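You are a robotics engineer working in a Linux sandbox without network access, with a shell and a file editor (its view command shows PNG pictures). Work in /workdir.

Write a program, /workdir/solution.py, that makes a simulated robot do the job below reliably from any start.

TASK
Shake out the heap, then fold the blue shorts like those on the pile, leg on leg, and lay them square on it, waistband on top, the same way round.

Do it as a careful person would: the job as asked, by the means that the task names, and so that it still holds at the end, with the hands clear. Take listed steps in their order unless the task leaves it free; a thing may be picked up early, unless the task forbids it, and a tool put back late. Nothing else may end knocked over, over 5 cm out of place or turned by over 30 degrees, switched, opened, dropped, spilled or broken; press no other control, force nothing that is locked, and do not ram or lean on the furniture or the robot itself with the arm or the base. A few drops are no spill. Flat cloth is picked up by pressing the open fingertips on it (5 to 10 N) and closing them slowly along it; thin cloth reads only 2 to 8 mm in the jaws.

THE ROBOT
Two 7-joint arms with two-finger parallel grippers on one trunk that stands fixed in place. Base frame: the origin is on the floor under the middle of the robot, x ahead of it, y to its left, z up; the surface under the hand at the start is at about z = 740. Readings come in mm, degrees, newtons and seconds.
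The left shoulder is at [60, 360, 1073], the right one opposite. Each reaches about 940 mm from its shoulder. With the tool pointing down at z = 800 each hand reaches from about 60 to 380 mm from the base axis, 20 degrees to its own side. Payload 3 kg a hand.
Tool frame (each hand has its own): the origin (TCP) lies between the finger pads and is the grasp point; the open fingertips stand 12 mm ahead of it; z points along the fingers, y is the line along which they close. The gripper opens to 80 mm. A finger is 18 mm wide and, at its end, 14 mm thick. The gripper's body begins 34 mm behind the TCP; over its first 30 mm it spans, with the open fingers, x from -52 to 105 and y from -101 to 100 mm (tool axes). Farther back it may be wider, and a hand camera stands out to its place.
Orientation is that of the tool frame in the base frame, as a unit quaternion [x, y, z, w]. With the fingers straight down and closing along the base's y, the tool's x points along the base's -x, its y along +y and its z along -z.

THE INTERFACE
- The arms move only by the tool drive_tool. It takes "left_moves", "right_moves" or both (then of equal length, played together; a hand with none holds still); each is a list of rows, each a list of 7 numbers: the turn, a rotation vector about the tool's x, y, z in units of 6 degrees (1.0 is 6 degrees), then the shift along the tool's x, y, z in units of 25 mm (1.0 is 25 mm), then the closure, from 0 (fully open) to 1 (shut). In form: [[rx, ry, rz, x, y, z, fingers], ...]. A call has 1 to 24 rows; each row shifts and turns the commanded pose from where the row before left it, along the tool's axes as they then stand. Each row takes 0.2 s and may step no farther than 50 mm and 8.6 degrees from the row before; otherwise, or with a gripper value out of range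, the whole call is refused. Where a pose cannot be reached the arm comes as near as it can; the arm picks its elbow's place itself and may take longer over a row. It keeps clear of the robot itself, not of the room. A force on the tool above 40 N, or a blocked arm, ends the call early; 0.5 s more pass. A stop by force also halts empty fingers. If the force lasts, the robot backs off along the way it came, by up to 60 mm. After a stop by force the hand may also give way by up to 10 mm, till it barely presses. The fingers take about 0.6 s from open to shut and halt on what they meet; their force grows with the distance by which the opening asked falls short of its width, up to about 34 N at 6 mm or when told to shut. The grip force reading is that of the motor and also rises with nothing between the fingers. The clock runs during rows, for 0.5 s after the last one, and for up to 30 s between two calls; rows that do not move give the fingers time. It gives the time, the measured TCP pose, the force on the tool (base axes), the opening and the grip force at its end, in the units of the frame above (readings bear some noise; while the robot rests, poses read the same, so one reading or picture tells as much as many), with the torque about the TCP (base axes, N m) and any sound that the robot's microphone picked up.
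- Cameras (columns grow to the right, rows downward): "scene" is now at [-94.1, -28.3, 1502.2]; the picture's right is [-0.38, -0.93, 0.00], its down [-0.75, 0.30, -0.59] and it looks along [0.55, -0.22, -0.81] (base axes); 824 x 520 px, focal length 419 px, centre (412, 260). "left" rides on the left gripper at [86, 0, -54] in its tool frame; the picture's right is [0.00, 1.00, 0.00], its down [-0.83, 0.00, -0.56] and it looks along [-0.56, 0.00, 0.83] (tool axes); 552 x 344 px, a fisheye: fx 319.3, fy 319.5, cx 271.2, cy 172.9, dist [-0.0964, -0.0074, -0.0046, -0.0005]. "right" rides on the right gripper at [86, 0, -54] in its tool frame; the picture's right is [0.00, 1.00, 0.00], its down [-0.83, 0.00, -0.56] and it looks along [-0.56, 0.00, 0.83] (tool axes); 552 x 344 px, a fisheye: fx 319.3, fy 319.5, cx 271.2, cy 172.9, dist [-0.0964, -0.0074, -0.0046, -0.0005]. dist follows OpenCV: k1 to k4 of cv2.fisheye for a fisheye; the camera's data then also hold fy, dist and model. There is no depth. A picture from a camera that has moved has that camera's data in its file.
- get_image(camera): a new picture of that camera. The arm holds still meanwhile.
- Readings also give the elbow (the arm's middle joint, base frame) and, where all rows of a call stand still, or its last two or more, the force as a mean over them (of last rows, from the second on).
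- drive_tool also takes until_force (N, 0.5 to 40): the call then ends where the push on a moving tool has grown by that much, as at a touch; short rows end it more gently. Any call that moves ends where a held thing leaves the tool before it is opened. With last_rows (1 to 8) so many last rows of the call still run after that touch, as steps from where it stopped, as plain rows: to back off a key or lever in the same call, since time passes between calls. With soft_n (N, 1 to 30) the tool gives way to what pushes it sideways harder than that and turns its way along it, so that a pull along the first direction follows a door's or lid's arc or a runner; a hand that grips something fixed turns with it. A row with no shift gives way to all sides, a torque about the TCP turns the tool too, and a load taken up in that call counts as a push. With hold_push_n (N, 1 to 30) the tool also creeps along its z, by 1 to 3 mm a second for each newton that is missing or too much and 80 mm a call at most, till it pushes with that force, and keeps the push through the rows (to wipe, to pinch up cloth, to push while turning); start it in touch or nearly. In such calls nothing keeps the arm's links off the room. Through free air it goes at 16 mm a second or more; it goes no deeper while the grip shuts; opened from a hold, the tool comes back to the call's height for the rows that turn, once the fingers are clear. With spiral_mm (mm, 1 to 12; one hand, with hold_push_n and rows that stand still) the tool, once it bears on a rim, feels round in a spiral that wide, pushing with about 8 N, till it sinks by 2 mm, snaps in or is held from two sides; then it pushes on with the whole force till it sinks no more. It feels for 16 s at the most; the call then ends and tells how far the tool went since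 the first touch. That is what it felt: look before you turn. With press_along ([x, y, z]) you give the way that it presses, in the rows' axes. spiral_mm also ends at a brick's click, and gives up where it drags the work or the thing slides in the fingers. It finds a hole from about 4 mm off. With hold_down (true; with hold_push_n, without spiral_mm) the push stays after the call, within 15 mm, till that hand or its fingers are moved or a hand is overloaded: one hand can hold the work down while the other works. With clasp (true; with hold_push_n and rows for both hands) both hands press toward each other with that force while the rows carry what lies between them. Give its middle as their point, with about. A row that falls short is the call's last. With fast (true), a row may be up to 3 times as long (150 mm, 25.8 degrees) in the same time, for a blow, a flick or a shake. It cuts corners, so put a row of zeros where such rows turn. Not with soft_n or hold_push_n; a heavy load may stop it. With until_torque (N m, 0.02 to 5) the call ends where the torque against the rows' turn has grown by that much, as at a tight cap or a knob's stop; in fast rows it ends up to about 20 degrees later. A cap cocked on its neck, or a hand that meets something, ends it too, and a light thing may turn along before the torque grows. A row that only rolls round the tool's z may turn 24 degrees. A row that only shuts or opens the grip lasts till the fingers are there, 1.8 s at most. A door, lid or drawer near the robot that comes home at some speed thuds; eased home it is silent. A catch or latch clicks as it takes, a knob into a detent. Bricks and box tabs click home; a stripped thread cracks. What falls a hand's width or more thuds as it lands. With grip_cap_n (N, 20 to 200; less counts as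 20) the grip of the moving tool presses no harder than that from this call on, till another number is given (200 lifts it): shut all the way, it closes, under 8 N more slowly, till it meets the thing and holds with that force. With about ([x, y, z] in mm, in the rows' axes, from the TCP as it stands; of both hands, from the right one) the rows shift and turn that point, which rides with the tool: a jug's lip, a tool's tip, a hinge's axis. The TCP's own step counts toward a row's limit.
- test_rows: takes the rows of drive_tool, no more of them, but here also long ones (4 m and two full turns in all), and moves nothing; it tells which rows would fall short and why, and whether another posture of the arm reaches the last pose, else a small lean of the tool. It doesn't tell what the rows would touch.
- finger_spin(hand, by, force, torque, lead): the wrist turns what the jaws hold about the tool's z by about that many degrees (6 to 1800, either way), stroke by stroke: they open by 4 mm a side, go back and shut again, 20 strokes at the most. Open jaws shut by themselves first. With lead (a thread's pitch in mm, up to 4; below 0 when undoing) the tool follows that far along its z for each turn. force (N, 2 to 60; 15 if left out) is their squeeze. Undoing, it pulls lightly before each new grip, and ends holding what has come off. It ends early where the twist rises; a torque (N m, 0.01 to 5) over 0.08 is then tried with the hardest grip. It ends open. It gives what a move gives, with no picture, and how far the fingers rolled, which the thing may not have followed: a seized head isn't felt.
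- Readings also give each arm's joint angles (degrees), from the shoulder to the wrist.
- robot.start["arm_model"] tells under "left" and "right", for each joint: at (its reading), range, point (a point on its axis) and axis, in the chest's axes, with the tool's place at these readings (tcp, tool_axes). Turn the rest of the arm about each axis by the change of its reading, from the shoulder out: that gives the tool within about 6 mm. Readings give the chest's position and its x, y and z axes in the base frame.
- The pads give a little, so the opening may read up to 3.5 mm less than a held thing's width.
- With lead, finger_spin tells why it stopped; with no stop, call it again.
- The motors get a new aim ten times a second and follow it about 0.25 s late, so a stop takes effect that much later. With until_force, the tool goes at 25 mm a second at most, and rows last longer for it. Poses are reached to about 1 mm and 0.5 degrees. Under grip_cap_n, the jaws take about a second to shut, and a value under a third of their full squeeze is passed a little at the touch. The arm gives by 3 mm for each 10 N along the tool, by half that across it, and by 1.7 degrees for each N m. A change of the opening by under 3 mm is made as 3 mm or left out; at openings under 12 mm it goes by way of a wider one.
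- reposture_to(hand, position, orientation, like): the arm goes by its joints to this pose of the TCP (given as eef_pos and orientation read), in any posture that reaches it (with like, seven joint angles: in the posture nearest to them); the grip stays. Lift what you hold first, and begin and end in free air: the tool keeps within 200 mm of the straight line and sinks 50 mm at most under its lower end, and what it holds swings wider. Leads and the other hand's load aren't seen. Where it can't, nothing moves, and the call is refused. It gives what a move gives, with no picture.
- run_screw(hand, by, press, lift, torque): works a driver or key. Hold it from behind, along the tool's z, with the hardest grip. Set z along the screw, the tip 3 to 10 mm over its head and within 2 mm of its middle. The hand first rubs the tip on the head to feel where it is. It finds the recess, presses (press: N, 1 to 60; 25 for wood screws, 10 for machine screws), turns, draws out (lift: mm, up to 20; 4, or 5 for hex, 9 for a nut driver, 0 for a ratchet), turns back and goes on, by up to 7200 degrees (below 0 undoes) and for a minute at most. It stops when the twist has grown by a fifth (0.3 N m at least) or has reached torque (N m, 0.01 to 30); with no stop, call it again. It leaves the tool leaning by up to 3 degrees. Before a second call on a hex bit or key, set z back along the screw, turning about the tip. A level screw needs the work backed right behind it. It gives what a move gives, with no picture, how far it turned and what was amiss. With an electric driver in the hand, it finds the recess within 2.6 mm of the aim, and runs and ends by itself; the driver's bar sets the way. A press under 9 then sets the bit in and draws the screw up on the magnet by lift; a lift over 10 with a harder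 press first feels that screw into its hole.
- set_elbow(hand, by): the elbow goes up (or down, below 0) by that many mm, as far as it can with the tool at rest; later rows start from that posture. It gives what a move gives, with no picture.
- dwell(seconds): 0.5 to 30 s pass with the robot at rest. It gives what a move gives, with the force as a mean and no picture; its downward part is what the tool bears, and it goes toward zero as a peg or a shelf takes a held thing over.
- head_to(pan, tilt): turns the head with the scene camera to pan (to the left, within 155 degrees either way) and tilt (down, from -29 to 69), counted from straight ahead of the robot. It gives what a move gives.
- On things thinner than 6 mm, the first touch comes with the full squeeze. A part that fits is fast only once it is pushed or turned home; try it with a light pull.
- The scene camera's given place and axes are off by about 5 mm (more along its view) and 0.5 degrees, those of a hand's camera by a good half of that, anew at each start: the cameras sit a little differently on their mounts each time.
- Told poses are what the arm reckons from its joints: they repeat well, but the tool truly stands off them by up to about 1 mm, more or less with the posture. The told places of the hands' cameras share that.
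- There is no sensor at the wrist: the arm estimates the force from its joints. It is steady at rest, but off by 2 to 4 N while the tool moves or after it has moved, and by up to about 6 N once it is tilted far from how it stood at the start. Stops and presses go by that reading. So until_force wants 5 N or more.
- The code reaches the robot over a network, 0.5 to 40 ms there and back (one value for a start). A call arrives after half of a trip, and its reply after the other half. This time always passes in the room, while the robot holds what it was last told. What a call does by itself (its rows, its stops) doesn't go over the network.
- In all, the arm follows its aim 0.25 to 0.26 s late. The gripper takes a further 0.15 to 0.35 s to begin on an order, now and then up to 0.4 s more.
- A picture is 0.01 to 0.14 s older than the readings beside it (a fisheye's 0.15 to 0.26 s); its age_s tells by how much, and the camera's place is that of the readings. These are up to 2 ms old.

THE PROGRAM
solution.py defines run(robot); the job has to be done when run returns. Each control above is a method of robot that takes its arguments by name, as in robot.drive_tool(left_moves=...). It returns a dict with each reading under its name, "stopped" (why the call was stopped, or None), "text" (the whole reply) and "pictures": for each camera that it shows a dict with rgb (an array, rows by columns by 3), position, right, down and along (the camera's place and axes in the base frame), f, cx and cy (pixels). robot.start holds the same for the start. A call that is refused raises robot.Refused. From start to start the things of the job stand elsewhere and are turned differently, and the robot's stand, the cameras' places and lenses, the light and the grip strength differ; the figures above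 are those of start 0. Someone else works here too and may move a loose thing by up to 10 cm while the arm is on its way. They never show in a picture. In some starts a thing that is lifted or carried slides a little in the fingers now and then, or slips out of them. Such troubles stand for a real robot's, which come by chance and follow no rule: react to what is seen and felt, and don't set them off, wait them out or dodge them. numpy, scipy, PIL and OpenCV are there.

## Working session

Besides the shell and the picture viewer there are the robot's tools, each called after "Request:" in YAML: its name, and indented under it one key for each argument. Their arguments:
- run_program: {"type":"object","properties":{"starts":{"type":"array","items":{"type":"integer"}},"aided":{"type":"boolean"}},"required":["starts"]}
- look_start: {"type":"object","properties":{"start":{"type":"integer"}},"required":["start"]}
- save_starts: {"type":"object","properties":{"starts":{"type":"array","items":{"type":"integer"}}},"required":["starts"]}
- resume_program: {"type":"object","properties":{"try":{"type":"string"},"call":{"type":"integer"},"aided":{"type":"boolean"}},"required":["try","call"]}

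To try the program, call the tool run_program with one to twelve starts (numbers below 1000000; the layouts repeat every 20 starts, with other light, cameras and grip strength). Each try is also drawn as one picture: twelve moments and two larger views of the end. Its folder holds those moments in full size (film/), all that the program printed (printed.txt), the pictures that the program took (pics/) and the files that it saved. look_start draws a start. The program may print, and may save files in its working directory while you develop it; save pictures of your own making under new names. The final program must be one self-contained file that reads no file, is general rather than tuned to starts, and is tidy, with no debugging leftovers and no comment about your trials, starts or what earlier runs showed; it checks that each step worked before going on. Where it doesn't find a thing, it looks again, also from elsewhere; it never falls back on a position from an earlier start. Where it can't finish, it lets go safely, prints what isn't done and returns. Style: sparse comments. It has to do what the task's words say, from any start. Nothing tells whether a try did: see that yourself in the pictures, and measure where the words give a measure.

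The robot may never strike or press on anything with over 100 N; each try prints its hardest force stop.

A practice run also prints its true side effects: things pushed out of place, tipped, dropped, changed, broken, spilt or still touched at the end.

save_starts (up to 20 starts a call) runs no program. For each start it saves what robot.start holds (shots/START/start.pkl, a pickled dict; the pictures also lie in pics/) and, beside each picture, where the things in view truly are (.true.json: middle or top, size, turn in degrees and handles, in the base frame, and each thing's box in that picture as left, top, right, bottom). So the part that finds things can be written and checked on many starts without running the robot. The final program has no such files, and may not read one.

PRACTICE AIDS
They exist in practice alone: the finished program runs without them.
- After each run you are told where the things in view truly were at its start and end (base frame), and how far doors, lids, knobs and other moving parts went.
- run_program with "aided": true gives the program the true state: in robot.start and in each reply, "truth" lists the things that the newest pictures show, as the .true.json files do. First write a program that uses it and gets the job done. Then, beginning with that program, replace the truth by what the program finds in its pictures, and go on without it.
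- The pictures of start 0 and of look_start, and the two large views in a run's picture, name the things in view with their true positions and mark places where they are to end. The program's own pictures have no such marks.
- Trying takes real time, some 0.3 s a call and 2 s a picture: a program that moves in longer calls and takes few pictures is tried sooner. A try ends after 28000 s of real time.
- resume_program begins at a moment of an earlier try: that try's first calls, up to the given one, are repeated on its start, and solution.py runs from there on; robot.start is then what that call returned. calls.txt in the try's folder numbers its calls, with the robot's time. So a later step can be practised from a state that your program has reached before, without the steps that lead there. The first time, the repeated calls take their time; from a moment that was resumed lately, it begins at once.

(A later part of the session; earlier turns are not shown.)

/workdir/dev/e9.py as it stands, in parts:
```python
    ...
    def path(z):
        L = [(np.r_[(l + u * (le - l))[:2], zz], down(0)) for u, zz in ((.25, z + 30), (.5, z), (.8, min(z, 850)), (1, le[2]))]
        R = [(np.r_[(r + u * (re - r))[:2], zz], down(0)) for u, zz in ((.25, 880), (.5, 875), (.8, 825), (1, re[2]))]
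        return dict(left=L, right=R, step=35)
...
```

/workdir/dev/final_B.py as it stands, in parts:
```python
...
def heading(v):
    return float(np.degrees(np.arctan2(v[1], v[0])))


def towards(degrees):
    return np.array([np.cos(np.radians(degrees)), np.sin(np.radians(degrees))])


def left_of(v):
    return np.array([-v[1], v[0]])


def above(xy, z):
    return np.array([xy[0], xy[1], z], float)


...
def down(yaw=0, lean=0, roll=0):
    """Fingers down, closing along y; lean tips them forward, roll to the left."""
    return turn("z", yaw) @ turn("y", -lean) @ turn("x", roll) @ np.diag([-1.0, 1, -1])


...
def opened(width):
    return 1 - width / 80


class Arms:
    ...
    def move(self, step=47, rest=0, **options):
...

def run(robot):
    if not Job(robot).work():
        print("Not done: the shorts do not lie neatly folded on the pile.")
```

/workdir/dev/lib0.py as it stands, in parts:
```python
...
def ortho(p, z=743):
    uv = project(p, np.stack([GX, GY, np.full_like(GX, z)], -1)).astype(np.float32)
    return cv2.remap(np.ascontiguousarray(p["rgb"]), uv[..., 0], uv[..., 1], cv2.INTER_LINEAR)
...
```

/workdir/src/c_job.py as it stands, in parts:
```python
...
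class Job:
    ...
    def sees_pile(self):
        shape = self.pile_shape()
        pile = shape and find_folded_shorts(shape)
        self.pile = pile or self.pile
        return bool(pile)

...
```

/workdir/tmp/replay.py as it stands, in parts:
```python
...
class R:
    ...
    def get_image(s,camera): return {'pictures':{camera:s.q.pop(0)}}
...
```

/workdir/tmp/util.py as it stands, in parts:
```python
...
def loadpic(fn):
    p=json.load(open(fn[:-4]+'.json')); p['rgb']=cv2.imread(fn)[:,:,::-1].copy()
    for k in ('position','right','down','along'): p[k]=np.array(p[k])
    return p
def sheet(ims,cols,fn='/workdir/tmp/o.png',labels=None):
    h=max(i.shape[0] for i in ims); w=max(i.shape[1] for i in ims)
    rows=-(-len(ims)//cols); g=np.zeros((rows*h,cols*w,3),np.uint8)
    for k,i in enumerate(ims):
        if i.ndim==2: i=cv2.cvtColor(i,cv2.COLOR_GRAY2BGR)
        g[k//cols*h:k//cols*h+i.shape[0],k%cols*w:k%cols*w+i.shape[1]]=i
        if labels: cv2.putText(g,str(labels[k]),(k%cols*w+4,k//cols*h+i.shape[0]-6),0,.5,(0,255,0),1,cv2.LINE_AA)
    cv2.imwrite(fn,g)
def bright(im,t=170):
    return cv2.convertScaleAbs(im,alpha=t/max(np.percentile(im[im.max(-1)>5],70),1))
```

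```bash
cd /workdir; cat src/b_eyes.py; cat tmp/ends4.py; cat tmp/truth.py; ls runs | tail -14
```

```text
BENCH = (225, 880, -690, 440)
WAIST = 380
FOLDED_WIDTH = 312


def fits(sizes, least, most, leeway=0):
    return bool(np.all((np.subtract(sizes, least) > -leeway) & (np.subtract(sizes, most) < leeway)))


def project(picture, points):
    rays = points - np.asarray(picture["position"])
    x, y, z = (rays @ np.asarray(picture[axis]) for axis in ("right", "down", "along"))
    radius = np.hypot(x, y) + 1e-9
    angle = np.arctan2(radius, z)
    bent = angle * np.polyval([*picture["dist"][::-1], 1], angle ** 2)
    scale = np.where(angle < 0.92, bent, 10) / radius
    return np.stack([picture["cx"] + picture["f"] * scale * x, picture["cy"] + picture["fy"] * scale * y], -1)


class View:
    """A hand camera's picture, laid out on a level plane."""

    def __init__(self, picture, box=BENCH, z=TABLE + 4, cell=2.0):
        self.cell = cell
        self.xy = np.stack(np.meshgrid(np.arange(box[0], box[1], cell), np.arange(box[2], box[3], cell),
                                       indexing="ij"), -1)
        pixels = project(picture, np.dstack([self.xy, np.full(self.xy.shape[:2], z)])).astype(np.float32)
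        rgb = cv2.GaussianBlur(picture["rgb"].astype(np.float32), (0, 0), 0.9)
        self.rgb = cv2.remap(rgb, pixels[..., 0], pixels[..., 1], cv2.INTER_LINEAR)
        rows, columns = rgb.shape[:2]
        self.seen = ((pixels >= 1) & (pixels <= (columns - 2, rows - 2))).all(-1)
        logs = np.log(self.rgb + 4)
        self.tint = logs[..., 2:] - logs[..., :2]

    def table_tint(self):
        x, y = self.xy[..., 0], self.xy[..., 1]
        tints = self.tint[self.seen & (x > 280) & (x < 850) & (y > -600) & (y < 410) & (self.rgb.min(-1) > 35)]
        return np.median(tints[tints[:, 0] <= np.percentile(tints[:, 0], 50)], axis=0)

    def blue(self, table_tint):
        mask = (self.tint - table_tint > (0.22, 0.13)).all(-1) & self.seen & (self.rgb.max(-1) > 10)
        kernel = np.ones((3, 3), np.uint8)
        mask = cv2.morphologyEx(mask.astype(np.uint8), cv2.MORPH_OPEN, kernel)
        return cv2.morphologyEx(mask, cv2.MORPH_CLOSE, kernel) > 0

    def inside(self, polygon, margin=0):
        mask = np.zeros(self.seen.shape, np.uint8)
        cells = np.round((polygon - self.xy[0, 0]) / self.cell)[:, ::-1].astype(np.int32)
        cv2.fillPoly(mask, [cells], 1)
        if margin:
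            cv2.polylines(mask, [cells], True, int(margin > 0), int(2 * abs(margin) / self.cell))
        return mask > 0

    def shapes(self, mask, least=3000):
        """The patches of a mask, the largest first."""
        contours, _ = cv2.findContours(mask.astype(np.uint8), cv2.RETR_EXTERNAL, cv2.CHAIN_APPROX_NONE)
        found = [Shape(self, contour[:, 0, ::-1] * self.cell + self.xy[0, 0]) for contour in contours
                 if cv2.contourArea(contour) * self.cell ** 2 > least]
        return sorted(found, key=lambda shape: -shape.area)


class Shape:
    """A patch of cloth in base x and y; its outline runs anticlockwise in steps of STEP."""

    STEP = 2.0

    def __init__(self, view, contour):
        self.view, self.mask = view, view.inside(contour)
        self.points = view.xy[self.mask]
        self.area = len(self.points) * view.cell ** 2
        self.middle = self.points.mean(0)
        if cv2.contourArea(contour.astype(np.float32), oriented=True) < 0:
            contour = contour[::-1]
        ring = gaussian_filter1d(contour, 3 / view.cell, axis=0, mode="wrap")
        ring = np.vstack([ring, ring[:1]])
        run = np.r_[0, np.cumsum(np.linalg.norm(np.diff(ring, axis=0), axis=1))]
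        steps = np.arange(0, run[-1], self.STEP)
        self.outline = np.stack([np.interp(steps, run, ring[:, axis]) for axis in (0, 1)], -1)

    def rim(self, index):
        return self.outline[index % len(self.outline)]

    def extreme(self, direction, where=slice(None)):
        points = self.outline[where]
        reach = points @ unit(direction)
        return points[reach > reach.max() - 1.5].mean(0)

    def farthest_from(self, point):
        return self.outline[np.argmax(np.linalg.norm(self.outline - point, axis=1))]

    def distance_to(self, point):
        """How far the point lies outside the shape."""
        return -cv2.pointPolygonTest(self.outline.astype(np.float32), tuple(map(float, point)), True)

    def pointing(self, tip):
        """The way a tip of the shape points."""
        return unit(tip - self.points[np.linalg.norm(self.points - tip, axis=1) < 60].mean(0))

    def thickest(self):
        depth = cv2.distanceTransform(np.pad(self.mask, 1).astype(np.uint8), cv2.DIST_L2, 5)[1:-1, 1:-1]
        return self.view.xy[np.unravel_index(np.argmax(depth), depth.shape)]

    def corners(self):
        """Outline index -> degrees turned, for each convex corner."""
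        ring = self.outline @ (1, 1j)
        turned = np.angle((np.roll(ring, -14) - ring) / (ring - np.roll(ring, 14)), deg=True)
        peaks = (turned > 35) & (turned == maximum_filter1d(turned, 21, mode="wrap"))
        return {index: turned[index] for index in np.flatnonzero(peaks)}

    def straight_side(self, facing, where=slice(None)):
        """Outward normal of the longest straight side that faces about that heading."""
        normals = towards(facing + np.arange(-25, 25, 0.5)).T
        reach = self.outline[where] @ normals.T
        gaps = np.percentile(reach, 97, axis=0) - reach
        return normals[np.argmax(np.exp(-(gaps / 4) ** 2).sum(0))]

    def reach(self, origin, along, outward, steps):
        """How far the shape reaches outward, at each of those steps along a line."""
        s, t = (self.points - origin) @ along, (self.points - origin) @ outward
        return np.array([t[np.abs(s - step) < 3].max(initial=-999) for step in steps])


class Grip:
    """A place to pinch: a point of an edge, and that edge's outward direction.

    With side 1 or -1 the point is the corner that ends the edge on its left or right; with side 0 it is a tip.
    The TCP goes depth inside the edge."""

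    def __init__(self, point, outward, side=None, depth=0, opening=50, lean=0, roll=0, inset=22):
        self.point, self.outward, self.side = np.array(point, float), unit(outward), side
        self.depth, self.opening, self.lean, self.roll, self.inset = depth, opening, lean, roll, inset

    def place(self, shape):
        """The point of this shape's edge to take, or None if the shape does not fit."""
        along = left_of(self.outward)
        near = shape.points[np.linalg.norm(shape.points - self.point, axis=1) < 55]
        if len(near) * shape.view.cell ** 2 < 300:
            return None
        point = self.point
        if self.side is not None:
            reach = near @ unit(self.outward + self.side * along)
            point = near[reach > reach.max() - (2 if self.side else 20)].mean(0) - self.inset * self.side * along
        strip = near[np.abs((near - point) @ along) < 8]
        if not len(strip):
            return None
        point = point + self.outward * ((strip - point) @ self.outward).max()
        return point if np.linalg.norm(point - self.point) < 48 else None


def tip_grip(shape, tip):
    return Grip(tip, shape.pointing(tip), 0, depth=8, opening=54)


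def find_waistband(shape, facing):
    """Grips for both ends of a waist-long side that faces that way, in outline order; or None."""
    corners, found = shape.corners(), []
    for first, last in permutations(corners, 2):
        length = (last - first) % len(shape.outline) * shape.STEP
        chord = shape.rim(last) - shape.rim(first)
        if 270 < length < 425 and np.linalg.norm(chord) > 0.88 * length and -left_of(unit(chord)) @ facing > 0.75:
            found.append((min(corners[first], 90) + min(corners[last], 90) - abs(length - WAIST) / 2, first, last))
    if not found:
        return None
    _, first, last = max(found)
    lean = 14 if np.linalg.norm(shape.rim(last) - shape.rim(first)) < 300 else 0  # keeps the wrists apart
    return (Grip(shape.rim(first), left_of(shape.rim(first + 5) - shape.rim(first + 35)), -1, lean=lean, inset=15),
            Grip(shape.rim(last), left_of(shape.rim(last - 35) - shape.rim(last - 5)), 1, lean=lean, inset=15))


def find_open_shorts(shape, leeway):
    """Landmarks of shorts that lie open and flat with the waistband farthest, or None."""
    band = find_waistband(shape, towards(0))
    if band is None:
        return None
    waist = {-1: band[0].point, 1: band[1].point}
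    left, middle = unit(waist[1] - waist[-1]), (waist[1] + waist[-1]) / 2
    legward = left_of(left)
    s, t = (shape.outline - middle) @ legward, (shape.outline - middle) @ left
    between = (s > 150) & (np.abs(t) < 60)
    if not between.any():
        return None
    crotch = shape.extreme(-legward, between)
    sizes = [np.linalg.norm(waist[1] - waist[-1]), (crotch - middle) @ legward, (crotch - middle) @ left,
             shape.area / 1000]
    hem = {}
    for side in (1, -1):
        leg = side * (shape.outline - crotch) @ left > 0
        hem[side] = shape.extreme(legward + 0.9 * side * left, leg)
        inner = shape.extreme(legward - 0.7 * side * left, leg)
        sizes += [np.linalg.norm(a - b) for a, b in
                  ((hem[side], waist[side]), (hem[side], crotch), (hem[side], inner), (inner, crotch))]
    least = (335, 255, -25, 205, *(435, 322, 218, 150) * 2)
    most = (400, 308, 25, 255, *(508, 372, 275, 215) * 2)
    return {"waist": waist, "hem": hem, "left": left, "flat": fits(sizes, least, most, leeway)}


class Frame:
    """The box of folded cloth, squared to its straight left side."""

    def __init__(self, shape, left):
        self.shape, self.left, self.far = shape, left, -left_of(left)
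        t = shape.outline @ left
        side = np.median(t[t > t.max() - 12])
        steps = np.arange(60, 150, 10)
        far, near = (way * np.median(shape.reach(side * left, -left, way * self.far, steps)) for way in (1, -1))
        self.corner = near * self.far + side * left
        self.depth, self.width = far - near, side - t.min()

    def at(self, ahead, across):
        """The point that far beyond the near edge and in from the left side."""
        return self.corner + ahead * self.far - across * self.left

    def widths(self, aheads):
        return self.shape.reach(self.corner, self.far, -self.left, aheads)

    def bends(self, aheads):
        """How far the left side strays from its line."""
        return np.abs(self.shape.reach(self.corner, self.far, self.left, aheads))


def find_folded_shorts(shape):
    """The frame of the pile's outline, without any loose cloth that touches it; or None."""
    part = shape.outline[:, 1] > shape.outline[:, 1].max() - 270
    frame = Frame(shape, unit(shape.straight_side(90, part) - left_of(shape.straight_side(180, part))))
    sizes = [frame.depth, frame.width, frame.bends(np.arange(25, frame.depth - 20, 10)).max(initial=0)]
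    if not fits(sizes, (252, 286, -1), (290, 1200, 9)):
        return None
    far = frame.depth + 15
    box = np.array([frame.at(*corner) for corner in ((-15, -15), (-15, FOLDED_WIDTH), (far, FOLDED_WIDTH), (far, -15))])
    return Frame(shape.view.shapes(shape.mask & shape.view.inside(box))[0], frame.left)


def find_doubled_shorts(shape, leeway):
    """The frame of shorts that lie leg on leg, waistband farthest and fold to the left; or None."""
    seat = np.abs(shape.outline[:, 0] - shape.outline[:, 0].max() + 165) < 135
    if not seat.any():
        return None
    frame = Frame(shape, shape.straight_side(90, seat))
    sizes = [frame.depth, shape.area / 1000, *frame.widths(frame.depth - np.array([25, 150, 245, 400])),
             frame.bends(frame.depth - np.arange(30, 270, 10)).max()]
    least, most = (445, 111, 172, 226, 250, 284, -1), (485, 123, 210, 252, 282, 326, 12)
    return frame if fits(sizes, least, most, leeway) else None
from replay import *
ims=[];lb=[]
for d in sorted(glob.glob(f'/workdir/runs/{sys.argv[1]}*'),key=lambda d:int(d.split('start')[1])):
    ev=[e for e in pickle.load(open(f'/tmp/ev_{os.path.basename(d)}.pkl','rb')) if e[1]=='END']
    if not ev: continue
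    r=R(); j=S.Job(r); r.q=[loadpic(sorted(glob.glob(d+'/pics/*left.png'))[1])]; j.sees_pile(); pile=j.pile
    for n,k,t,p in (ev if len(sys.argv)>2 else ev[-1:]):
        s=1.05; A,B=np.meshgrid(np.arange(320,-45,-s),np.arange(-50,350,s),indexing='ij')
        uv=project(p,np.dstack([pile.corner+A[...,None]*pile.far-B[...,None]*pile.left,np.full(A.shape,786)])).astype(np.float32)
        im=cv2.remap(np.ascontiguousarray(p['rgb'][:,:,::-1]),uv[...,0],uv[...,1],cv2.INTER_CUBIC)
        im=cv2.convertScaleAbs(im,alpha=165/np.median(im[100:250,100:250,0]))
        P=lambda a,b:(int((b+50)/s),int((320-a)/s))
        cv2.rectangle(im,P(-3,-2),P(275,315),(0,0,255),1)
        ims.append(im); lb.append(d.split('start')[-1]+' '+t)
sheet(ims,4,labels=lb)
import numpy as np
T={ # pile middle, turn, h0,h1,w1,w0, band middle
'030_112':((537,194),-76,[[615,74,787],[582,73,777],[685,220,797],[665,214,788],[620,365,791]],-4),
'030_113':((560,153),-95,[[555,-8,772],[581,-15,780],[704,109,782],[702,113,796],[710,290,785]],16),
'030_114':((550,202),-82,[[588,57,775],[636,66,784],[686,179,782],[689,207,787],[661,367,773]],6),
'030_115':((518,186),-100,[[540,18,783],[506,31,774],[659,152,792],[658,138,777],[679,317,785]],4),
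'030_116':((501,239),-88,[[541,85,778],[501,73,771],[646,220,798],[639,216,788],[626,389,790]],9),
'030_117':((498,180),-89,[[543,48,775],[560,40,801],[638,154,781],[642,168,789],[627,347,775]],-1),
'030_118':((559,146),-98,[[548,-13,775],[583,-6,791],[696,120,785],[688,115,795],[702,290,785]],6),
'030_119':((551,195),-90,[[584,21,762],[619,87,776],[698,197,797],[694,160,793],[688,342,772]],11),
'030_100':((558,233),-88,[[593,84,794],[571,86,786],[702,218,798],[699,204,781],[688,387,779]],17),
'030_101':((498,197),-79,[[583,58,791],[563,56,773],[644,204,809],[633,208,789],[605,372,788]],1),
'030_103':((548,245),-86,[[573,90,780],[594,89,777],[672,243,785],[673,234,792],[641,411,780]],16),
'030_105':((475,155),-93,[[518,-23,774],[503,0,773],[613,124,795],[602,98,782],[619,280,781]],19),
'031_102':((510,204),-77,[[586,62,772],[618,66,782],[641,192,787],[641,225,795],[596,371,775]],11),
'031_104':((499,202),-79,[[559,29,756],[537,49,769],[634,209,812],[643,188,785],[607,366,778]],22),
'031_106':((499,172),-100,[[517,6,771],[483,34,773],[643,142,793],[633,125,785],[644,301,776]],16),
'031_107':((492,219),-98,[[500,72,773],[516,49,775],[612,159,782],[620,182,788],[638,344,775]],9),
'031_109':((567,196),-81,[[634,29,753],[605,52,774],[713,205,795],[705,185,791],[669,357,782]],19),
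'031_110':((532,216),-93,[[525,61,772],[561,39,770],[665,156,778],[662,194,798],[668,353,774]],22),
'031_111':((462,190),-85,[[507,31,758],[487,55,779],[597,200,815],[598,164,794],[588,336,787]],16),
'031_121':((498,197),-79,[[576,38,774],[553,68,773],[640,204,797],[636,181,779],[607,358,781]],16),
'031_123':((548,244),-86,[[615,95,769],[594,111,785],[697,243,803],[686,204,786],[687,379,781]],9),
'031_139':((551,195),-90,[[534,38,758],[574,24,773],[694,166,783],[696,188,795],[689,345,773]],16),
}
for k,(c,t,P,m) in T.items():
    a=np.radians(t+90); far=np.array([np.cos(a),np.sin(a)]); left=np.array([-far[1],far[0]]); P=np.array(P,float); d=P[:,:2]-c
    A,B=d@far,-d@left
    print(k,'hem past right edge %3.0f %3.0f (meas %3d) z %3.0f %3.0f| waist past far %3.0f %3.0f mid %3.0f | mid past left %3.0f | dh %.0f dw %.0f'%(B[0]-158.5,B[1]-158.5,m,P[0,2],P[1,2],A[2]-139,A[3]-139,A[4]-139,-B[4]-158.5,np.linalg.norm(d[0]-d[1]),np.linalg.norm(d[2]-d[3])))
031_start125
031_start139
032_start140
032_start144
032_start145
032_start148
032_start151
032_start152
032_start153
032_start154
032_start155
032_start156
032_start157
032_start158
```

```bash
cd /workdir/tmp; python3 ends4.py 032; ls ../runs/032_start148; cat ../runs/032_start148/printed.txt
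```

```text
calls.txt
film
film.png
pics
printed.txt
solution.py
Trying again: an arm is too twisted to come near the trunk.
Trying again: the fingers did not catch the heap.
```

View /workdir/tmp/o.png

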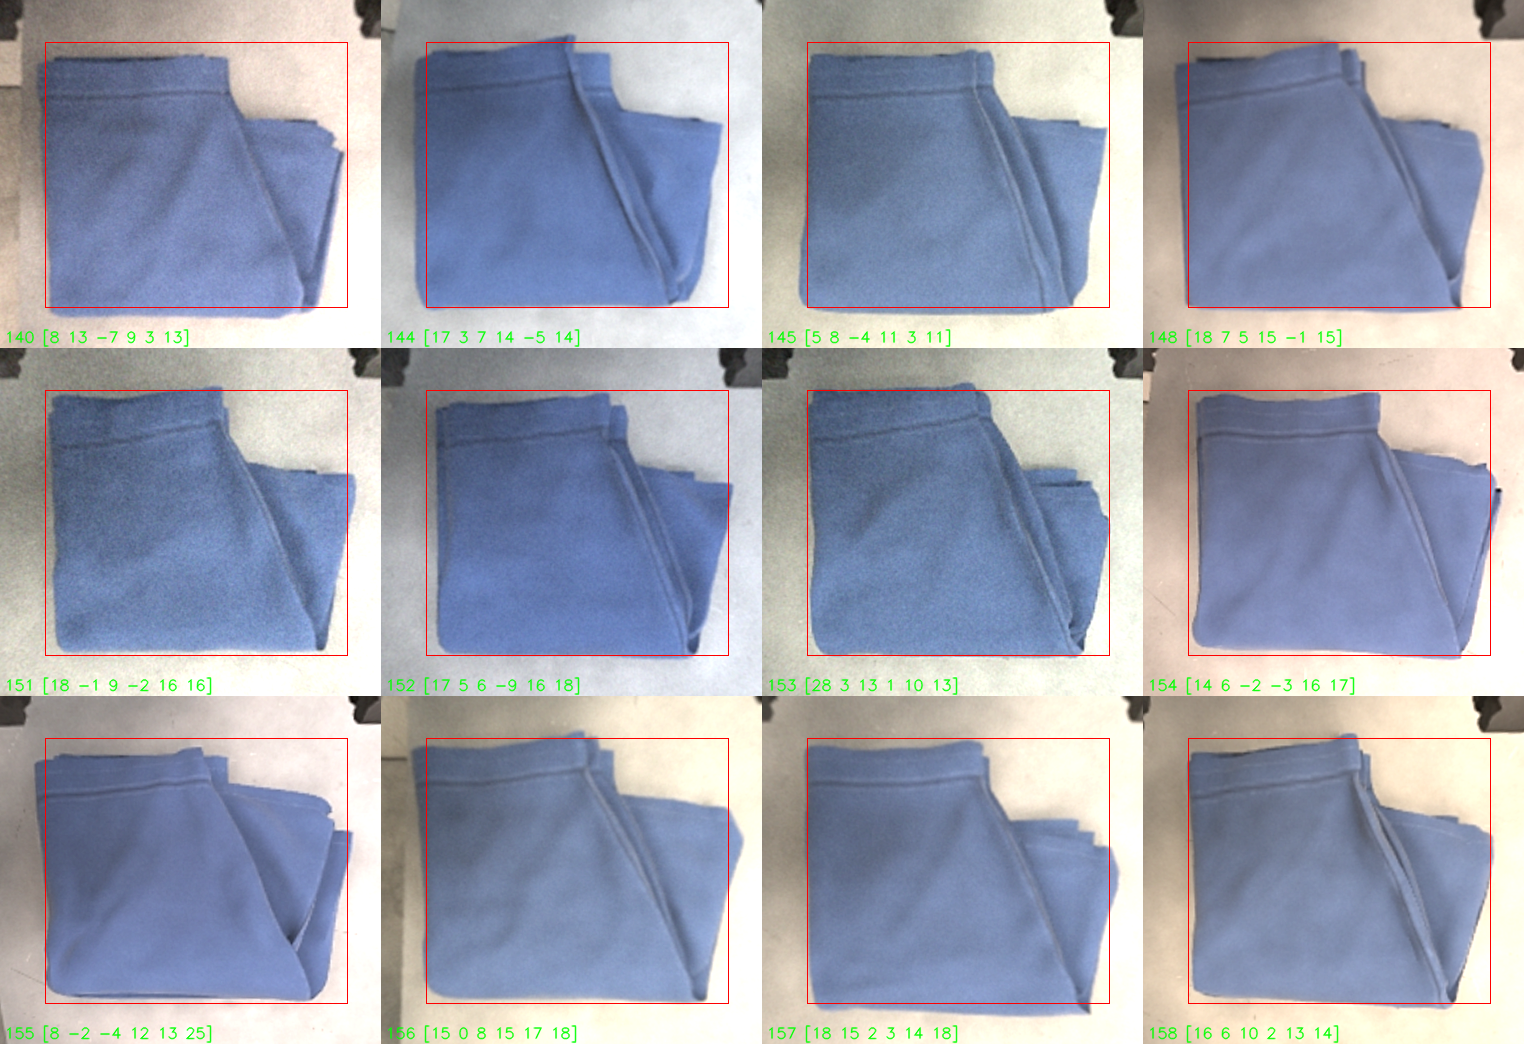

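```bash
cd /workdir/tmp; cat show.py | head -30; python3 show.py 032_start148; ls ../runs/032_start148/film ../runs/032_start148/pics | head -80; sed -n 85,135p ../runs/032_start148/calls.txt | cut -c1-200
```

```text
import sys,pickle
from util import *
ims=[];lb=[]
for a in sys.argv[1:]:
    name,_,sel=a.partition('@')
    ev=[e for e in pickle.load(open(f'/tmp/ev_{name}.pkl','rb')) if e[1]=='look']
    if sel: ev=eval('ev['+sel+']')
    for n,k,t,p in ev:
        ims.append(bright(ortho(p,748,210,870,-680,120,2.9,False),150)); lb.append(name[-3:]+' '+n[:4]+' '+t[:8])
sheet(ims,7,labels=lb)
../runs/032_start148/film:
00_0s.png
01_23s.png
02_53s.png
03_73s.png
04_98s.png
05_116s.png
06_150s.png
07_182s.png
08_231s.png
09_273s.png
10_341s.png
11_395s.png

../runs/032_start148/pics:
000_left.json
000_left.png
000_right.json
000_right.png
000_scene.json
000_scene.png
002_left.json
002_left.png
003_right.json
003_right.png
005_right.json
005_right.png
021_left.json
021_left.png
026_right.json
026_right.png
040_left.json
040_left.png
042_left.json
042_left.png
063_right.json
063_right.png
069_left.json
069_left.png
070_right.json
070_right.png
089_right.json
089_right.png
095_left.json
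095_left.png
096_right.json
096_right.png
112_left.json
112_left.png
113_right.json
113_right.png
115_right.json
115_right.png
124_left.json
124_left.png
125_right.json
125_right.png
127_right.json
127_right.png
142_left.json
142_left.png
146_right.json
146_right.png
159_left.json
159_left.png
161_left.json
161_left.png
179_right.json
179_right.png
185_left.json
185_left.png
186_right.json
186_right.png
203_right.json
203_right.png
208_left.json
208_left.png
209_right.json
209_right.png
217_left.json
85 161.0 s drive_tool
86 162.5 s drive_tool
87 165.8 s drive_tool
88 171.3 s reposture_to
89 171.3 s get_image
90 171.4 s get_image
91 173.0 s drive_tool
92 173.0 s get_image
93 175.4 s drive_tool
94 176.3 s drive_tool
95 179.0 s drive_tool
96 180.1 s drive_tool
97 181.8 s drive_tool
98 183.3 s drive_tool
99 185.8 s drive_tool
100 185.8 s get_image
101 186.0 s get_image
102 187.7 s drive_tool
103 187.7 s get_image
104 189.0 s drive_tool
105 189.9 s drive_tool
106 193.2 s drive_tool
107 194.3 s drive_tool
108 201.9 s drive_tool
109 204.6 s drive_tool
110 207.8 s drive_tool
111 209.8 s drive_tool
112 213.7 s drive_tool
113 214.7 s set_elbow
114 216.4 s drive_tool
115 216.4 s get_image
116 218.1 s drive_tool
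117 220.0 s drive_tool
118 221.7 s drive_tool
119 221.7 s get_image
120 222.8 s drive_tool
121 223.9 s drive_tool
122 231.1 s drive_tool
123 232.2 s drive_tool
124 234.9 s drive_tool
125 238.1 s drive_tool
126 240.0 s drive_tool
127 243.9 s drive_tool
128 245.0 s set_elbow
129 246.6 s drive_tool
130 246.6 s get_image
131 248.4 s drive_tool
132 248.4 s get_image
133 249.5 s drive_tool
134 250.7 s drive_tool
135 251.8 s drive_tool
```

View /workdir/runs/032_start144/film.png

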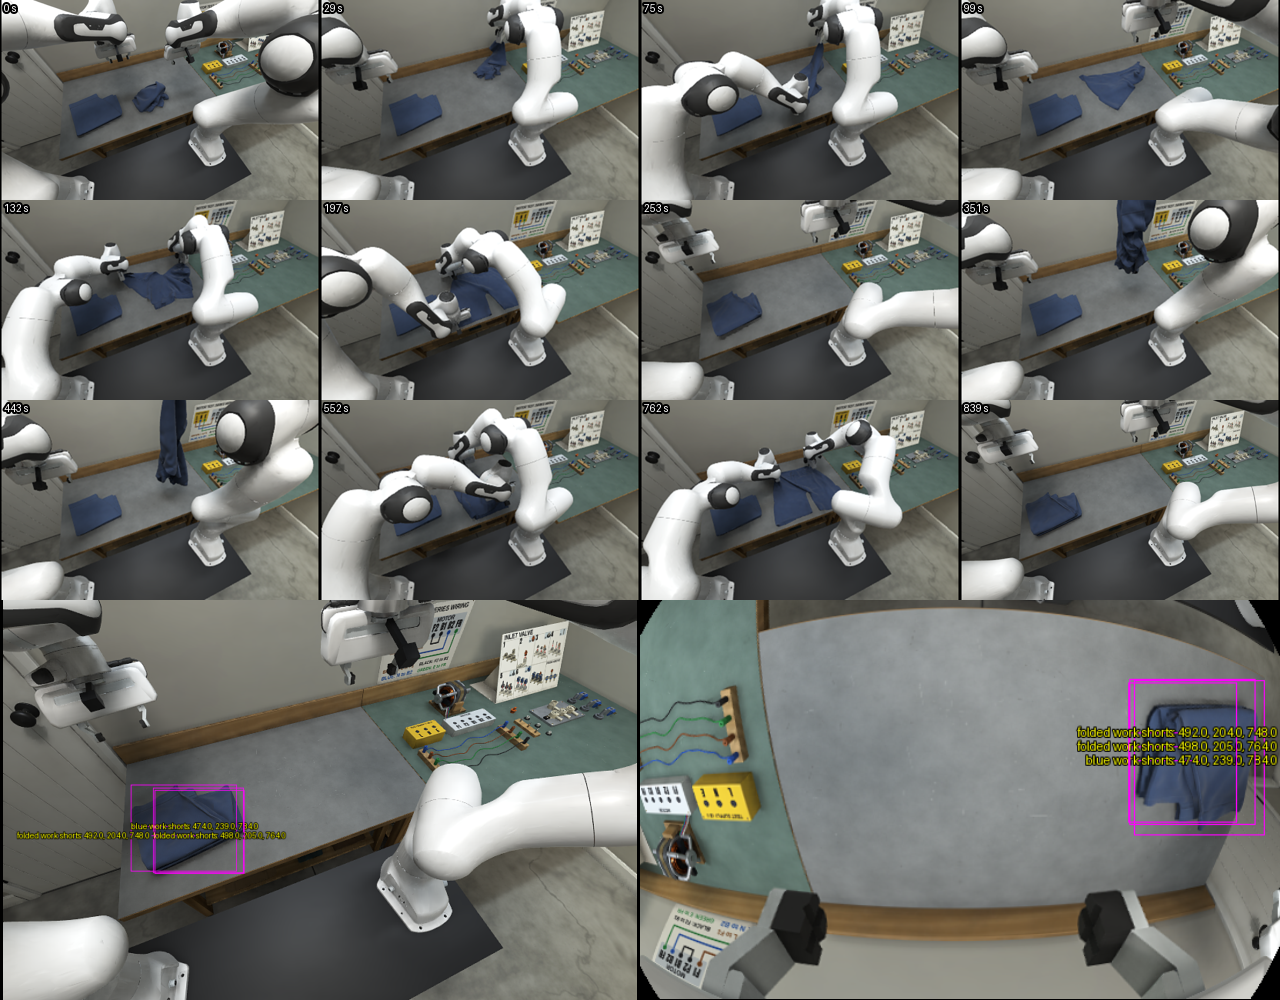

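View /workdir/runs/032_start148/film.png

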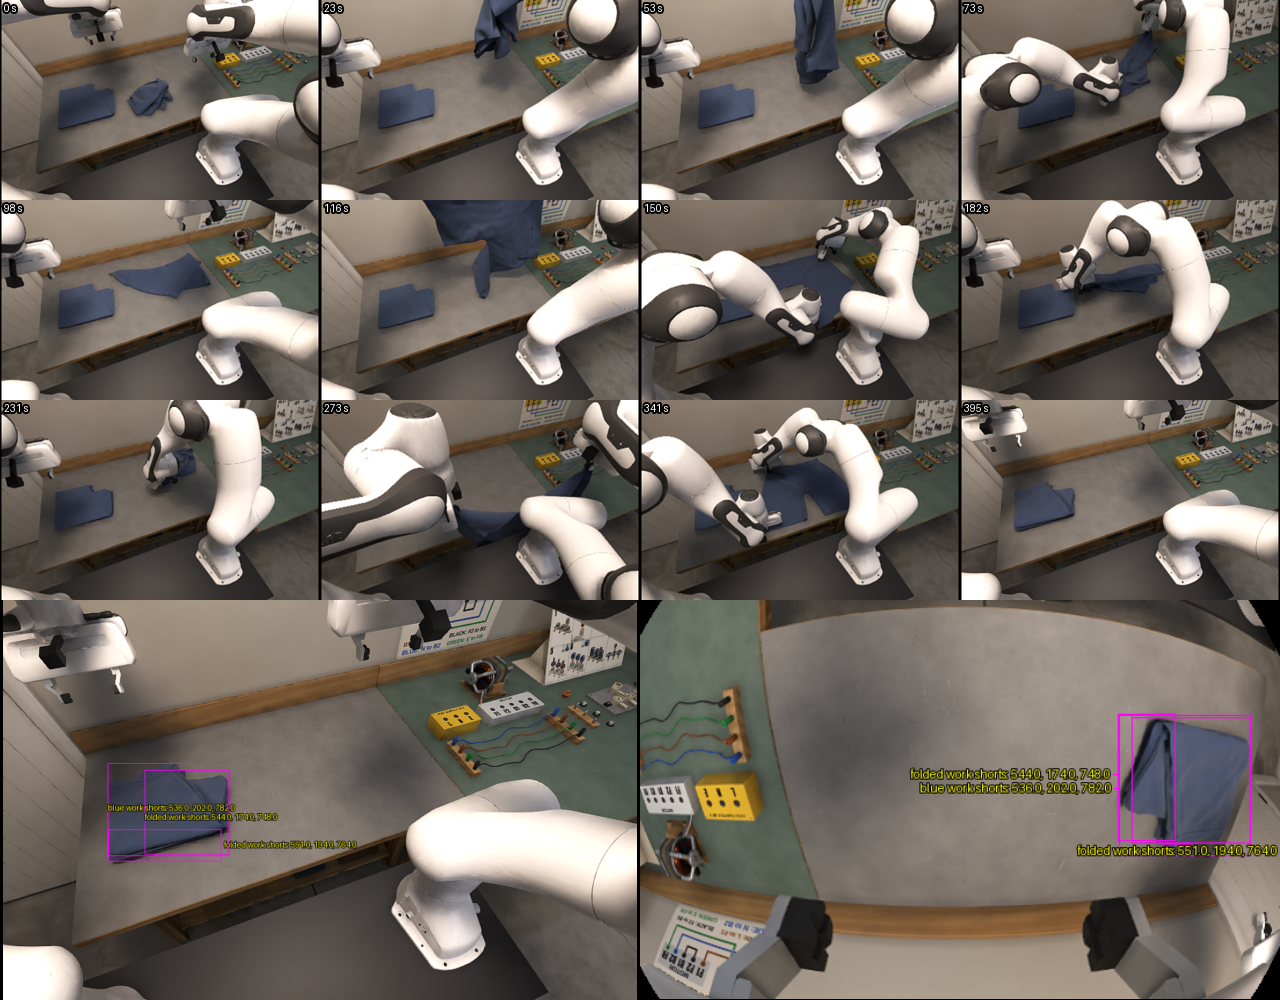

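```bash
cd /workdir/tmp; cat replay.py | head -60; cat > p148.py <<'E'
from replay import *
d='/workdir/runs/032_start148'
r=R(); j=S.Job(r)
for n in ['002','095','112','124']+[os.path.basename(p)[:3] for p in sorted(glob.glob(d+'/pics/*left.png')) if int(os.path.basename(p)[:3])>215]:
    p=loadpic(f'{d}/pics/{n}_left.png')
    r.q=[p]
    try:
        ok=j.sees_pile()
    except Exception as e: ok=repr(e)
    print(n,np.round(p['position']),ok,np.round(j.pile.corner),round(j.pile.depth),round(j.pile.width),round(S.heading(j.pile.far),1))
ims=[bright(ortho(loadpic(f'{d}/pics/{n}_{c}.png'),760,330,780,-200,420,1.2,False),150) for n,c in (('112','left'),('115','right'),('124','left'))]
sheet(ims,3,labels=['112','115','124'])
E
python3 p148.py
```

```text
import sys,glob,re,os,pickle
sys.path.insert(0,'/workdir')
from util import *
import solution as S
rec={}
_f=S.fits
def fits(s,a,b,lee=0):
    s=np.array(s,float); bad=~(np.less(a,s)&np.less(s,b))
    rec[sys._getframe(1).f_code.co_name]='['+' '.join(f'{v:.0f}'+'*'*int(k) for v,k in zip(s,bad))+']'; return _f(s,a,b,lee)
S.fits=fits
class R:
    class Refused(Exception): pass
    def __init__(s): s.start=start(0); s.q=[]
    def get_image(s,camera): return {'pictures':{camera:s.q.pop(0)}}
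def events(d):
    r=R(); j=S.Job(r); j.arms.move=lambda **k:None
    fs=[f for f in sorted(glob.glob(d+'/pics/*.png'),key=lambda f:int(os.path.basename(f).split('_')[0])) if 'scene' not in f and not os.path.basename(f).startswith('000')]
    park=None; last=None
    for f in fs:
        p=loadpic(f); n=os.path.basename(f)[:-4]; z=p['position'][2]
        if 'left' in n and z>1170 and p['along'][2]>-.9:
            park=p
            if j.pile is None: r.q=[p]; j.sees_pile()
        elif 'left' in n and z>1190 and p['along'][2]<-.97:
            if last=='end': continue
            r.q=[park,p]; ok=j.lies_neatly(); last='end'
            yield n,'END',rec['lies_neatly']+('' if ok else 'REJ'),p,j
            continue
        elif 'right' in n and z>1290:
            r.q=[p]; sh=j.beside_pile('right'); rec.clear(); txt='none'
            if sh:
                s=sh[0]; m=S.find_open_shorts(s,0); db=S.find_doubled_shorts(s,0); txt=f'{s.area/1000:.0f}'
                if m and s.area>170000: txt+=' open'+rec['find_open_shorts']
                elif 95000<s.area<135000 and rec.get('find_doubled_shorts','').count('*')<6 and '-999' not in rec['find_doubled_shorts']: txt+=' dbl'+rec['find_doubled_shorts']
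                elif s.area>120000:
                    b=S.find_waistband(s,S.towards(180))
                    if b: txt+=' band'+str(np.round([b[0].point,b[1].point]).astype(int).tolist()).replace(' ','')
            yield n,'look',txt,p,j
        last=None
if __name__=='__main__':
  for d in sorted(glob.glob(f'/workdir/runs/{sys.argv[1]}*'),key=lambda d:int(d.split('start')[1])):
    if len(sys.argv)>2 and d.split('start')[1] not in sys.argv[2].split(','): continue
    ev=[e[:4] for e in events(d)]
    pickle.dump(ev,open(f'/tmp/ev_{os.path.basename(d)}.pkl','wb'))
    print(os.path.basename(d),' | '.join(('\n   ' if ('open' in t or k=='END') else '')+f"{n.split('_')[0]}:{'END' if k=='END' else ''}{t}" for n,k,t,p in ev))
002 [ 308.  228. 1190.] True [425. 335.] 270 306 -2.7
095 [ 298. -135.  904.] False [425. 335.] 270 306 -2.7
112 [ 307.  228. 1191.] True [424. 334.] 270 307 -2.5
124 [ 308.  228. 1190.] True [418. 350.] 270 312 -1.3
217 [ 241. -326.  884.] False [418. 350.] 270 312 -1.3
224 [ 306.  232. 1186.] True [417. 350.] 270 312 -1.0
230 [ 407. -116.  906.] False [417. 350.] 270 312 -1.0
245 [ 309.  228. 1191.] False [417. 350.] 270 312 -1.0
247 [ 506.  202. 1222.] True [414. 349.] 284 313 -1.7
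```

View /workdir/tmp/o.png

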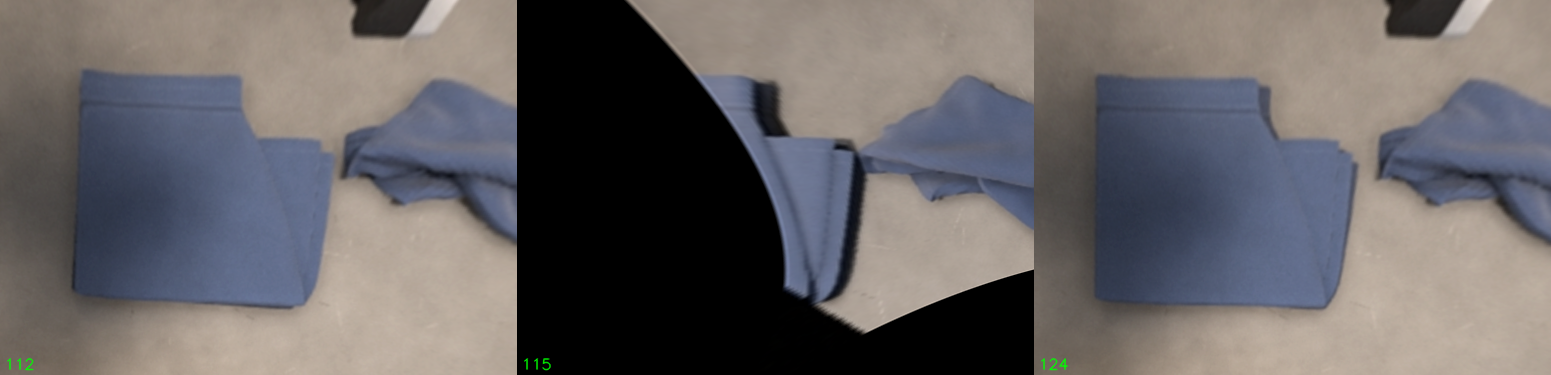

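```bash
cd /workdir/tmp; python3 truth.py; ls ../runs | tr '\n' ' '; ls ../runs/029*/pics 2>/dev/null| head -20; f=$(ls ../shots/*/pics/*true.json | head -1); cat $f | head -120
```

```text
030_112 hem past right edge -23 -30 (meas  -4) z 787 777| waist past far  11 -10 mid -17 | mid past left -13 | dh 33 dw 21
030_113 hem past right edge   2   7 (meas  16) z 772 780| waist past far   8   6 mid  -2 | mid past left  -9 | dh 27 dw 4
030_114 hem past right edge -10 -12 (meas   6) z 775 784| waist past far  -8  -1 mid  -6 | mid past left -11 | dh 49 dw 28
030_115 hem past right edge   3  -4 (meas   4) z 783 774| waist past far   6   7 mid  -3 | mid past left  -2 | dh 36 dw 14
030_116 hem past right edge  -3   7 (meas   9) z 778 771| waist past far   5  -2 mid  -9 | mid past left -13 | dh 42 dw 8
030_117 hem past right edge -26 -17 (meas  -1) z 775 801| waist past far   1   5 mid  -7 | mid past left   6 | dh 19 dw 15
030_118 hem past right edge   0 -11 (meas   6) z 775 791| waist past far   0  -7 mid -17 | mid past left   4 | dh 36 dw 9
030_119 hem past right edge  16 -50 (meas  11) z 762 776| waist past far   8   4 mid  -2 | mid past left -12 | dh 75 dw 37
030_100 hem past right edge  -8 -11 (meas  17) z 794 786| waist past far   4   1 mid  -4 | mid past left  -9 | dh 22 dw 14
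030_101 hem past right edge  -6  -8 (meas   1) z 791 773| waist past far   6  -4 mid  -1 | mid past left  -7 | dh 20 dw 12
030_103 hem past right edge  -2   0 (meas  16) z 780 777| waist past far -15 -15 mid -35 | mid past left   1 | dh 21 dw 9
030_105 hem past right edge  17  -5 (meas  19) z 774 773| waist past far   0  -9 mid  -2 | mid past left -26 | dh 27 dw 28
031_102 hem past right edge  -3   0 (meas  11) z 772 782| waist past far -14  -7 mid -18 | mid past left -15 | dh 32 dw 33
031_104 hem past right edge  23  -1 (meas  22) z 756 769| waist past far  -5  -0 mid  -2 | mid past left -18 | dh 30 dw 23
031_106 hem past right edge   2 -20 (meas  16) z 771 773| waist past far   8   1 mid -19 | mid past left  -6 | dh 44 dw 20
031_107 hem past right edge -14   7 (meas   9) z 773 775| waist past far -12  -7 mid -12 | mid past left -14 | dh 28 dw 24
031_109 hem past right edge  17 -10 (meas  19) z 753 774| waist past far   7  -4 mid -13 | mid past left -15 | dh 37 dw 22
031_110 hem past right edge  -3  17 (meas  22) z 772 770| waist past far  -3  -8 mid -10 | mid past left -15 | dh 42 dw 38
031_111 hem past right edge   4 -22 (meas  16) z 758 779| waist past far  -4  -6 mid  -1 | mid past left -24 | dh 31 dw 36
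031_121 hem past right edge  12 -21 (meas  16) z 774 773| waist past far   2  -7 mid  -1 | mid past left -21 | dh 38 dw 23
031_123 hem past right edge  -5 -23 (meas   9) z 769 785| waist past far  10  -4 mid   9 | mid past left -34 | dh 26 dw 41
031_139 hem past right edge  -2  12 (meas  16) z 758 773| waist past far   4   6 mid  -1 | mid past left  -8 | dh 42 dw 22
002_start5 003_start0 004_start0 004_start1 004_start4 004_start7 005_start1 006_start1 007_start1 008_start1 009_start1 010_start1 011_start1 012_start1 013_start1 014_start0 014_start1 014_start10 014_start13 014_start14 014_start18 014_start2 014_start3 014_start4 014_start5 014_start7 014_start8 015_start1 016_start0 017_start0 017_start1 017_start10 017_start13 017_start14 017_start18 017_start2 017_start3 017_start4 017_start5 017_start7 017_start8 018_start0 018_start1 018_start10 018_start13 018_start14 018_start2 018_start3 018_start4 018_start5 018_start7 019_start13 020_start13 021_start13 022_start13 023_start11 023_start12 023_start15 023_start16 023_start17 023_start18 023_start19 023_start24 023_start27 023_start6 023_start8 023_start9 024_start18 025_start18 026_start20 026_start21 026_start22 026_start23 026_start25 026_start26 026_start28 026_start30 026_start33 026_start34 026_start35 026_start38 027_start40 027_start41 027_start42 027_start43 027_start44 027_start45 027_start46 027_start47 027_start48 027_start49 027_start50 027_start51 028_start41 028_start46 028_start49 029_start40 029_start41 029_start45 029_start46 029_start49 029_start51 030_start100 030_start101 030_start103 030_start105 030_start112 030_start113 030_start114 030_start115 030_start116 030_start117 030_start118 030_start119 031_start102 031_start104 031_start106 031_start107 031_start108 031_start109 031_start110 031_start111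 031_start121 031_start123 031_start125 031_start139 032_start140 032_start144 032_start145 032_start148 032_start151 032_start152 032_start153 032_start154 032_start155 032_start156 032_start157 032_start158 ../runs/029_start40/pics:
000_left.json
000_left.png
000_right.json
000_right.png
000_scene.json
000_scene.png
002_left.json
002_left.png

../runs/029_start41/pics:
000_left.json
000_left.png
000_right.json
000_right.png
000_scene.json
000_scene.png
002_left.json
002_left.png

{"time_s": 0.0, "things": [{"name": "blue work shorts", "centre": [463.0, -174.0, 774.0], "corners": [[348.0, -115.0, 755.0], [351.0, -223.0, 743.0], [542.0, -314.0, 769.0], [525.0, -44.0, 773.0]], "top_z": 839.0, "own_corners": [[484.0, -218.0, 741.0], [495.0, -106.0, 741.0], [501.0, -96.0, 766.0], [501.0, -213.0, 762.0]], "lies_open": 0.18, "neck": [462.0, -91.0, 784.0], "box": [34, 10, 226, 194]}, {"name": "folded work shorts", "centre": [559.0, 233.0, 764.0], "size": [317.0, 278.0, 16.0], "yaw": -88.0, "tilt": 0, "foot_top_z": [756.0, 772.0], "box": [300, 70, 503, 239]}, {"name": "folded work shorts", "centre": [549.0, 229.0, 748.0], "size": [317.0, 278.0, 16.0], "yaw": -90.0, "tilt": 0, "foot_top_z": [737.0, 758.0], "box": [329, 70, 445, 233]}]}
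```

```bash
cd /workdir; for d in runs/031_start111 runs/031_start104 runs/030_start101 runs/032_start144 runs/032_start145; do echo $d; tail -3 $d/calls.txt; done; ls runs/029* | head -30; cat tmp/util.py
```

```text
runs/031_start111
113 207.0 s get_image
114 208.2 s drive_tool
115 208.2 s get_image
runs/031_start104
131 243.3 s get_image
132 244.7 s drive_tool
133 244.7 s get_image
runs/030_start101
492 962.1 s get_image
493 963.5 s drive_tool
494 963.5 s get_image
runs/032_start144
432 837.2 s get_image
433 838.6 s drive_tool
434 838.6 s get_image
runs/032_start145
140 257.8 s get_image
141 259.1 s drive_tool
142 259.1 s get_image
runs/029_start40:
calls.txt
film
film.png
log.txt
pics
printed.txt
solution.py

runs/029_start41:
calls.txt
film
film.png
log.txt
pics
printed.txt
solution.py

runs/029_start45:
calls.txt
film
film.png
log.txt
pics
printed.txt
solution.py

runs/029_start46:
calls.txt
film
import pickle, cv2, numpy as np, json
def project(p, P):
    d=np.asarray(P,float)-np.asarray(p['position'])
    x,y,z=d@np.asarray(p['right']),d@np.asarray(p['down']),d@np.asarray(p['along'])
    if p.get('model')=='fisheye':
        r=np.hypot(x,y)+1e-9; t=np.arctan2(r,z); k=p['dist']
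        td=t*(1+k[0]*t**2+k[1]*t**4+k[2]*t**6+k[3]*t**8)
        td=np.where(t>1.3,10,td)
        return np.stack([p['cx']+p['f']*td*x/r,p['cy']+p['fy']*td*y/r],-1)
    return np.stack([p['cx']+p['f']*x/z,p['cy']+p['f']*y/z],-1)
def ortho(p,z=740,x0=100,x1=950,y0=-750,y1=600,s=1.0,grid=True):
    xs=np.arange(x1,x0,-s); ys=np.arange(y1,y0,-s)
    X,Y=np.meshgrid(xs,ys,indexing='ij')
    uv=project(p,np.stack([X,Y,np.full_like(X,z)],-1)).astype(np.float32)
    im=cv2.remap(np.ascontiguousarray(p['rgb'][:,:,::-1]),uv[...,0],uv[...,1],cv2.INTER_CUBIC)
    if grid:
        for x in range(int(np.ceil(x0/100))*100,int(x1),100):
            r=int((x1-x)/s); cv2.line(im,(0,r),(12,r),(0,255,255),1); cv2.putText(im,str(x),(14,r+4),0,.4,(0,255,255),1)
            for y in range(int(np.ceil(y0/100))*100,int(y1),100):
                c=int((y1-y)/s); cv2.drawMarker(im,(c,r),(0,255,255),cv2.MARKER_CROSS,5,1)
        for y in range(int(np.ceil(y0/100))*100,int(y1),100):
            c=int((y1-y)/s); cv2.putText(im,str(y),(c-12,12),0,.4,(0,255,255),1)
    return im
def start(i): return pickle.load(open(f'/workdir/shots/{i}/start.pkl','rb'))
def loadpic(fn):
    p=json.load(open(fn[:-4]+'.json')); p['rgb']=cv2.imread(fn)[:,:,::-1].copy()
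    for k in ('position','right','down','along'): p[k]=np.array(p[k])
    return p
def sheet(ims,cols,fn='/workdir/tmp/o.png',labels=None):
    h=max(i.shape[0] for i in ims); w=max(i.shape[1] for i in ims)
    rows=-(-len(ims)//cols); g=np.zeros((rows*h,cols*w,3),np.uint8)
    for k,i in enumerate(ims):
        if i.ndim==2: i=cv2.cvtColor(i,cv2.COLOR_GRAY2BGR)
        g[k//cols*h:k//cols*h+i.shape[0],k%cols*w:k%cols*w+i.shape[1]]=i
        if labels: cv2.putText(g,str(labels[k]),(k%cols*w+4,k//cols*h+i.shape[0]-6),0,.5,(0,255,0),1,cv2.LINE_AA)
    cv2.imwrite(fn,g)
def bright(im,t=170):
    return cv2.convertScaleAbs(im,alpha=t/max(np.percentile(im[im.max(-1)>5],70),1))
```

```bash
cd /workdir; cat mk.sh; cat > dev/exp_tail.py <<'E'


def run(robot):
    job = Job(robot)
    arms = job.arms

    def tell(label):
        truth = robot.get_image(camera="left")["truth"]
        shorts = [t for t in truth if t["name"].startswith("blue")][0]
        print(label, "top", shorts["top_z"], "own", shorts["own_corners"], "neck", shorts["neck"], "open", shorts["lies_open"], "c", shorts["centre"])
        return truth

    truth = tell("begin")
    top = max((t for t in truth if t["name"].startswith("folded")), key=lambda t: t["centre"][2])
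    far = towards(top["yaw"] + 90)
    left = left_of(far)
    corner = np.array(top["centre"][:2]) - 136 * far + 156.5 * left
    at = lambda a, b: corner + a * far - b * left
    yaw = heading(far)

    def look(label):
        arms.move(step=70, left=[(above(arms.at("left"), 900),), (above(at(200, 120), 900), down(yaw, 10))], rest=2)
        tell(label)

    look("close")
    for z in (808, 800):
        frame = down(yaw - 90)
        arms.move(step=70, left=[(above(at(240, 110), 880), frame, opened(20))])
        arms.move(step=25, left=[(above(at(240, 110), z),)], rest=1)
        print("force", arms.state["left_ft_force"])
        arms.move(step=12, left=[(above(at(240, 230), z),)], rest=1)
        print("force", arms.state["left_ft_force"])
        look(f"stroke {z}")
    for across in (130, 160):
        arms.move(step=70, left=[(above(at(245, across), 860), down(yaw - 90), opened(10))])
        arms.move(step=25, left=[(above(at(245, across), 812),)], rest=1)
        arms.move(step=5, until_force=8, left=[(above(at(245, across), 786),)])
        print("pat", arms.at("left"), arms.state["left_ft_force"])
        look(f"pat {across}")
E
python3 - <<'E'
s=open('/workdir/dev/final_B.py').read()
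s=s[:s.index('\n\ndef run(robot):')]
open('/workdir/solution.py','w').write(s+open('/workdir/dev/exp_tail.py').read())
E
python3 -c "import solution"
```

```text
#!/bin/bash
cd /workdir; cat src/a_arms.py src/b_eyes.py src/c_job.py src/z_dev.py $1 > solution.py; python3 -c "import solution"
```

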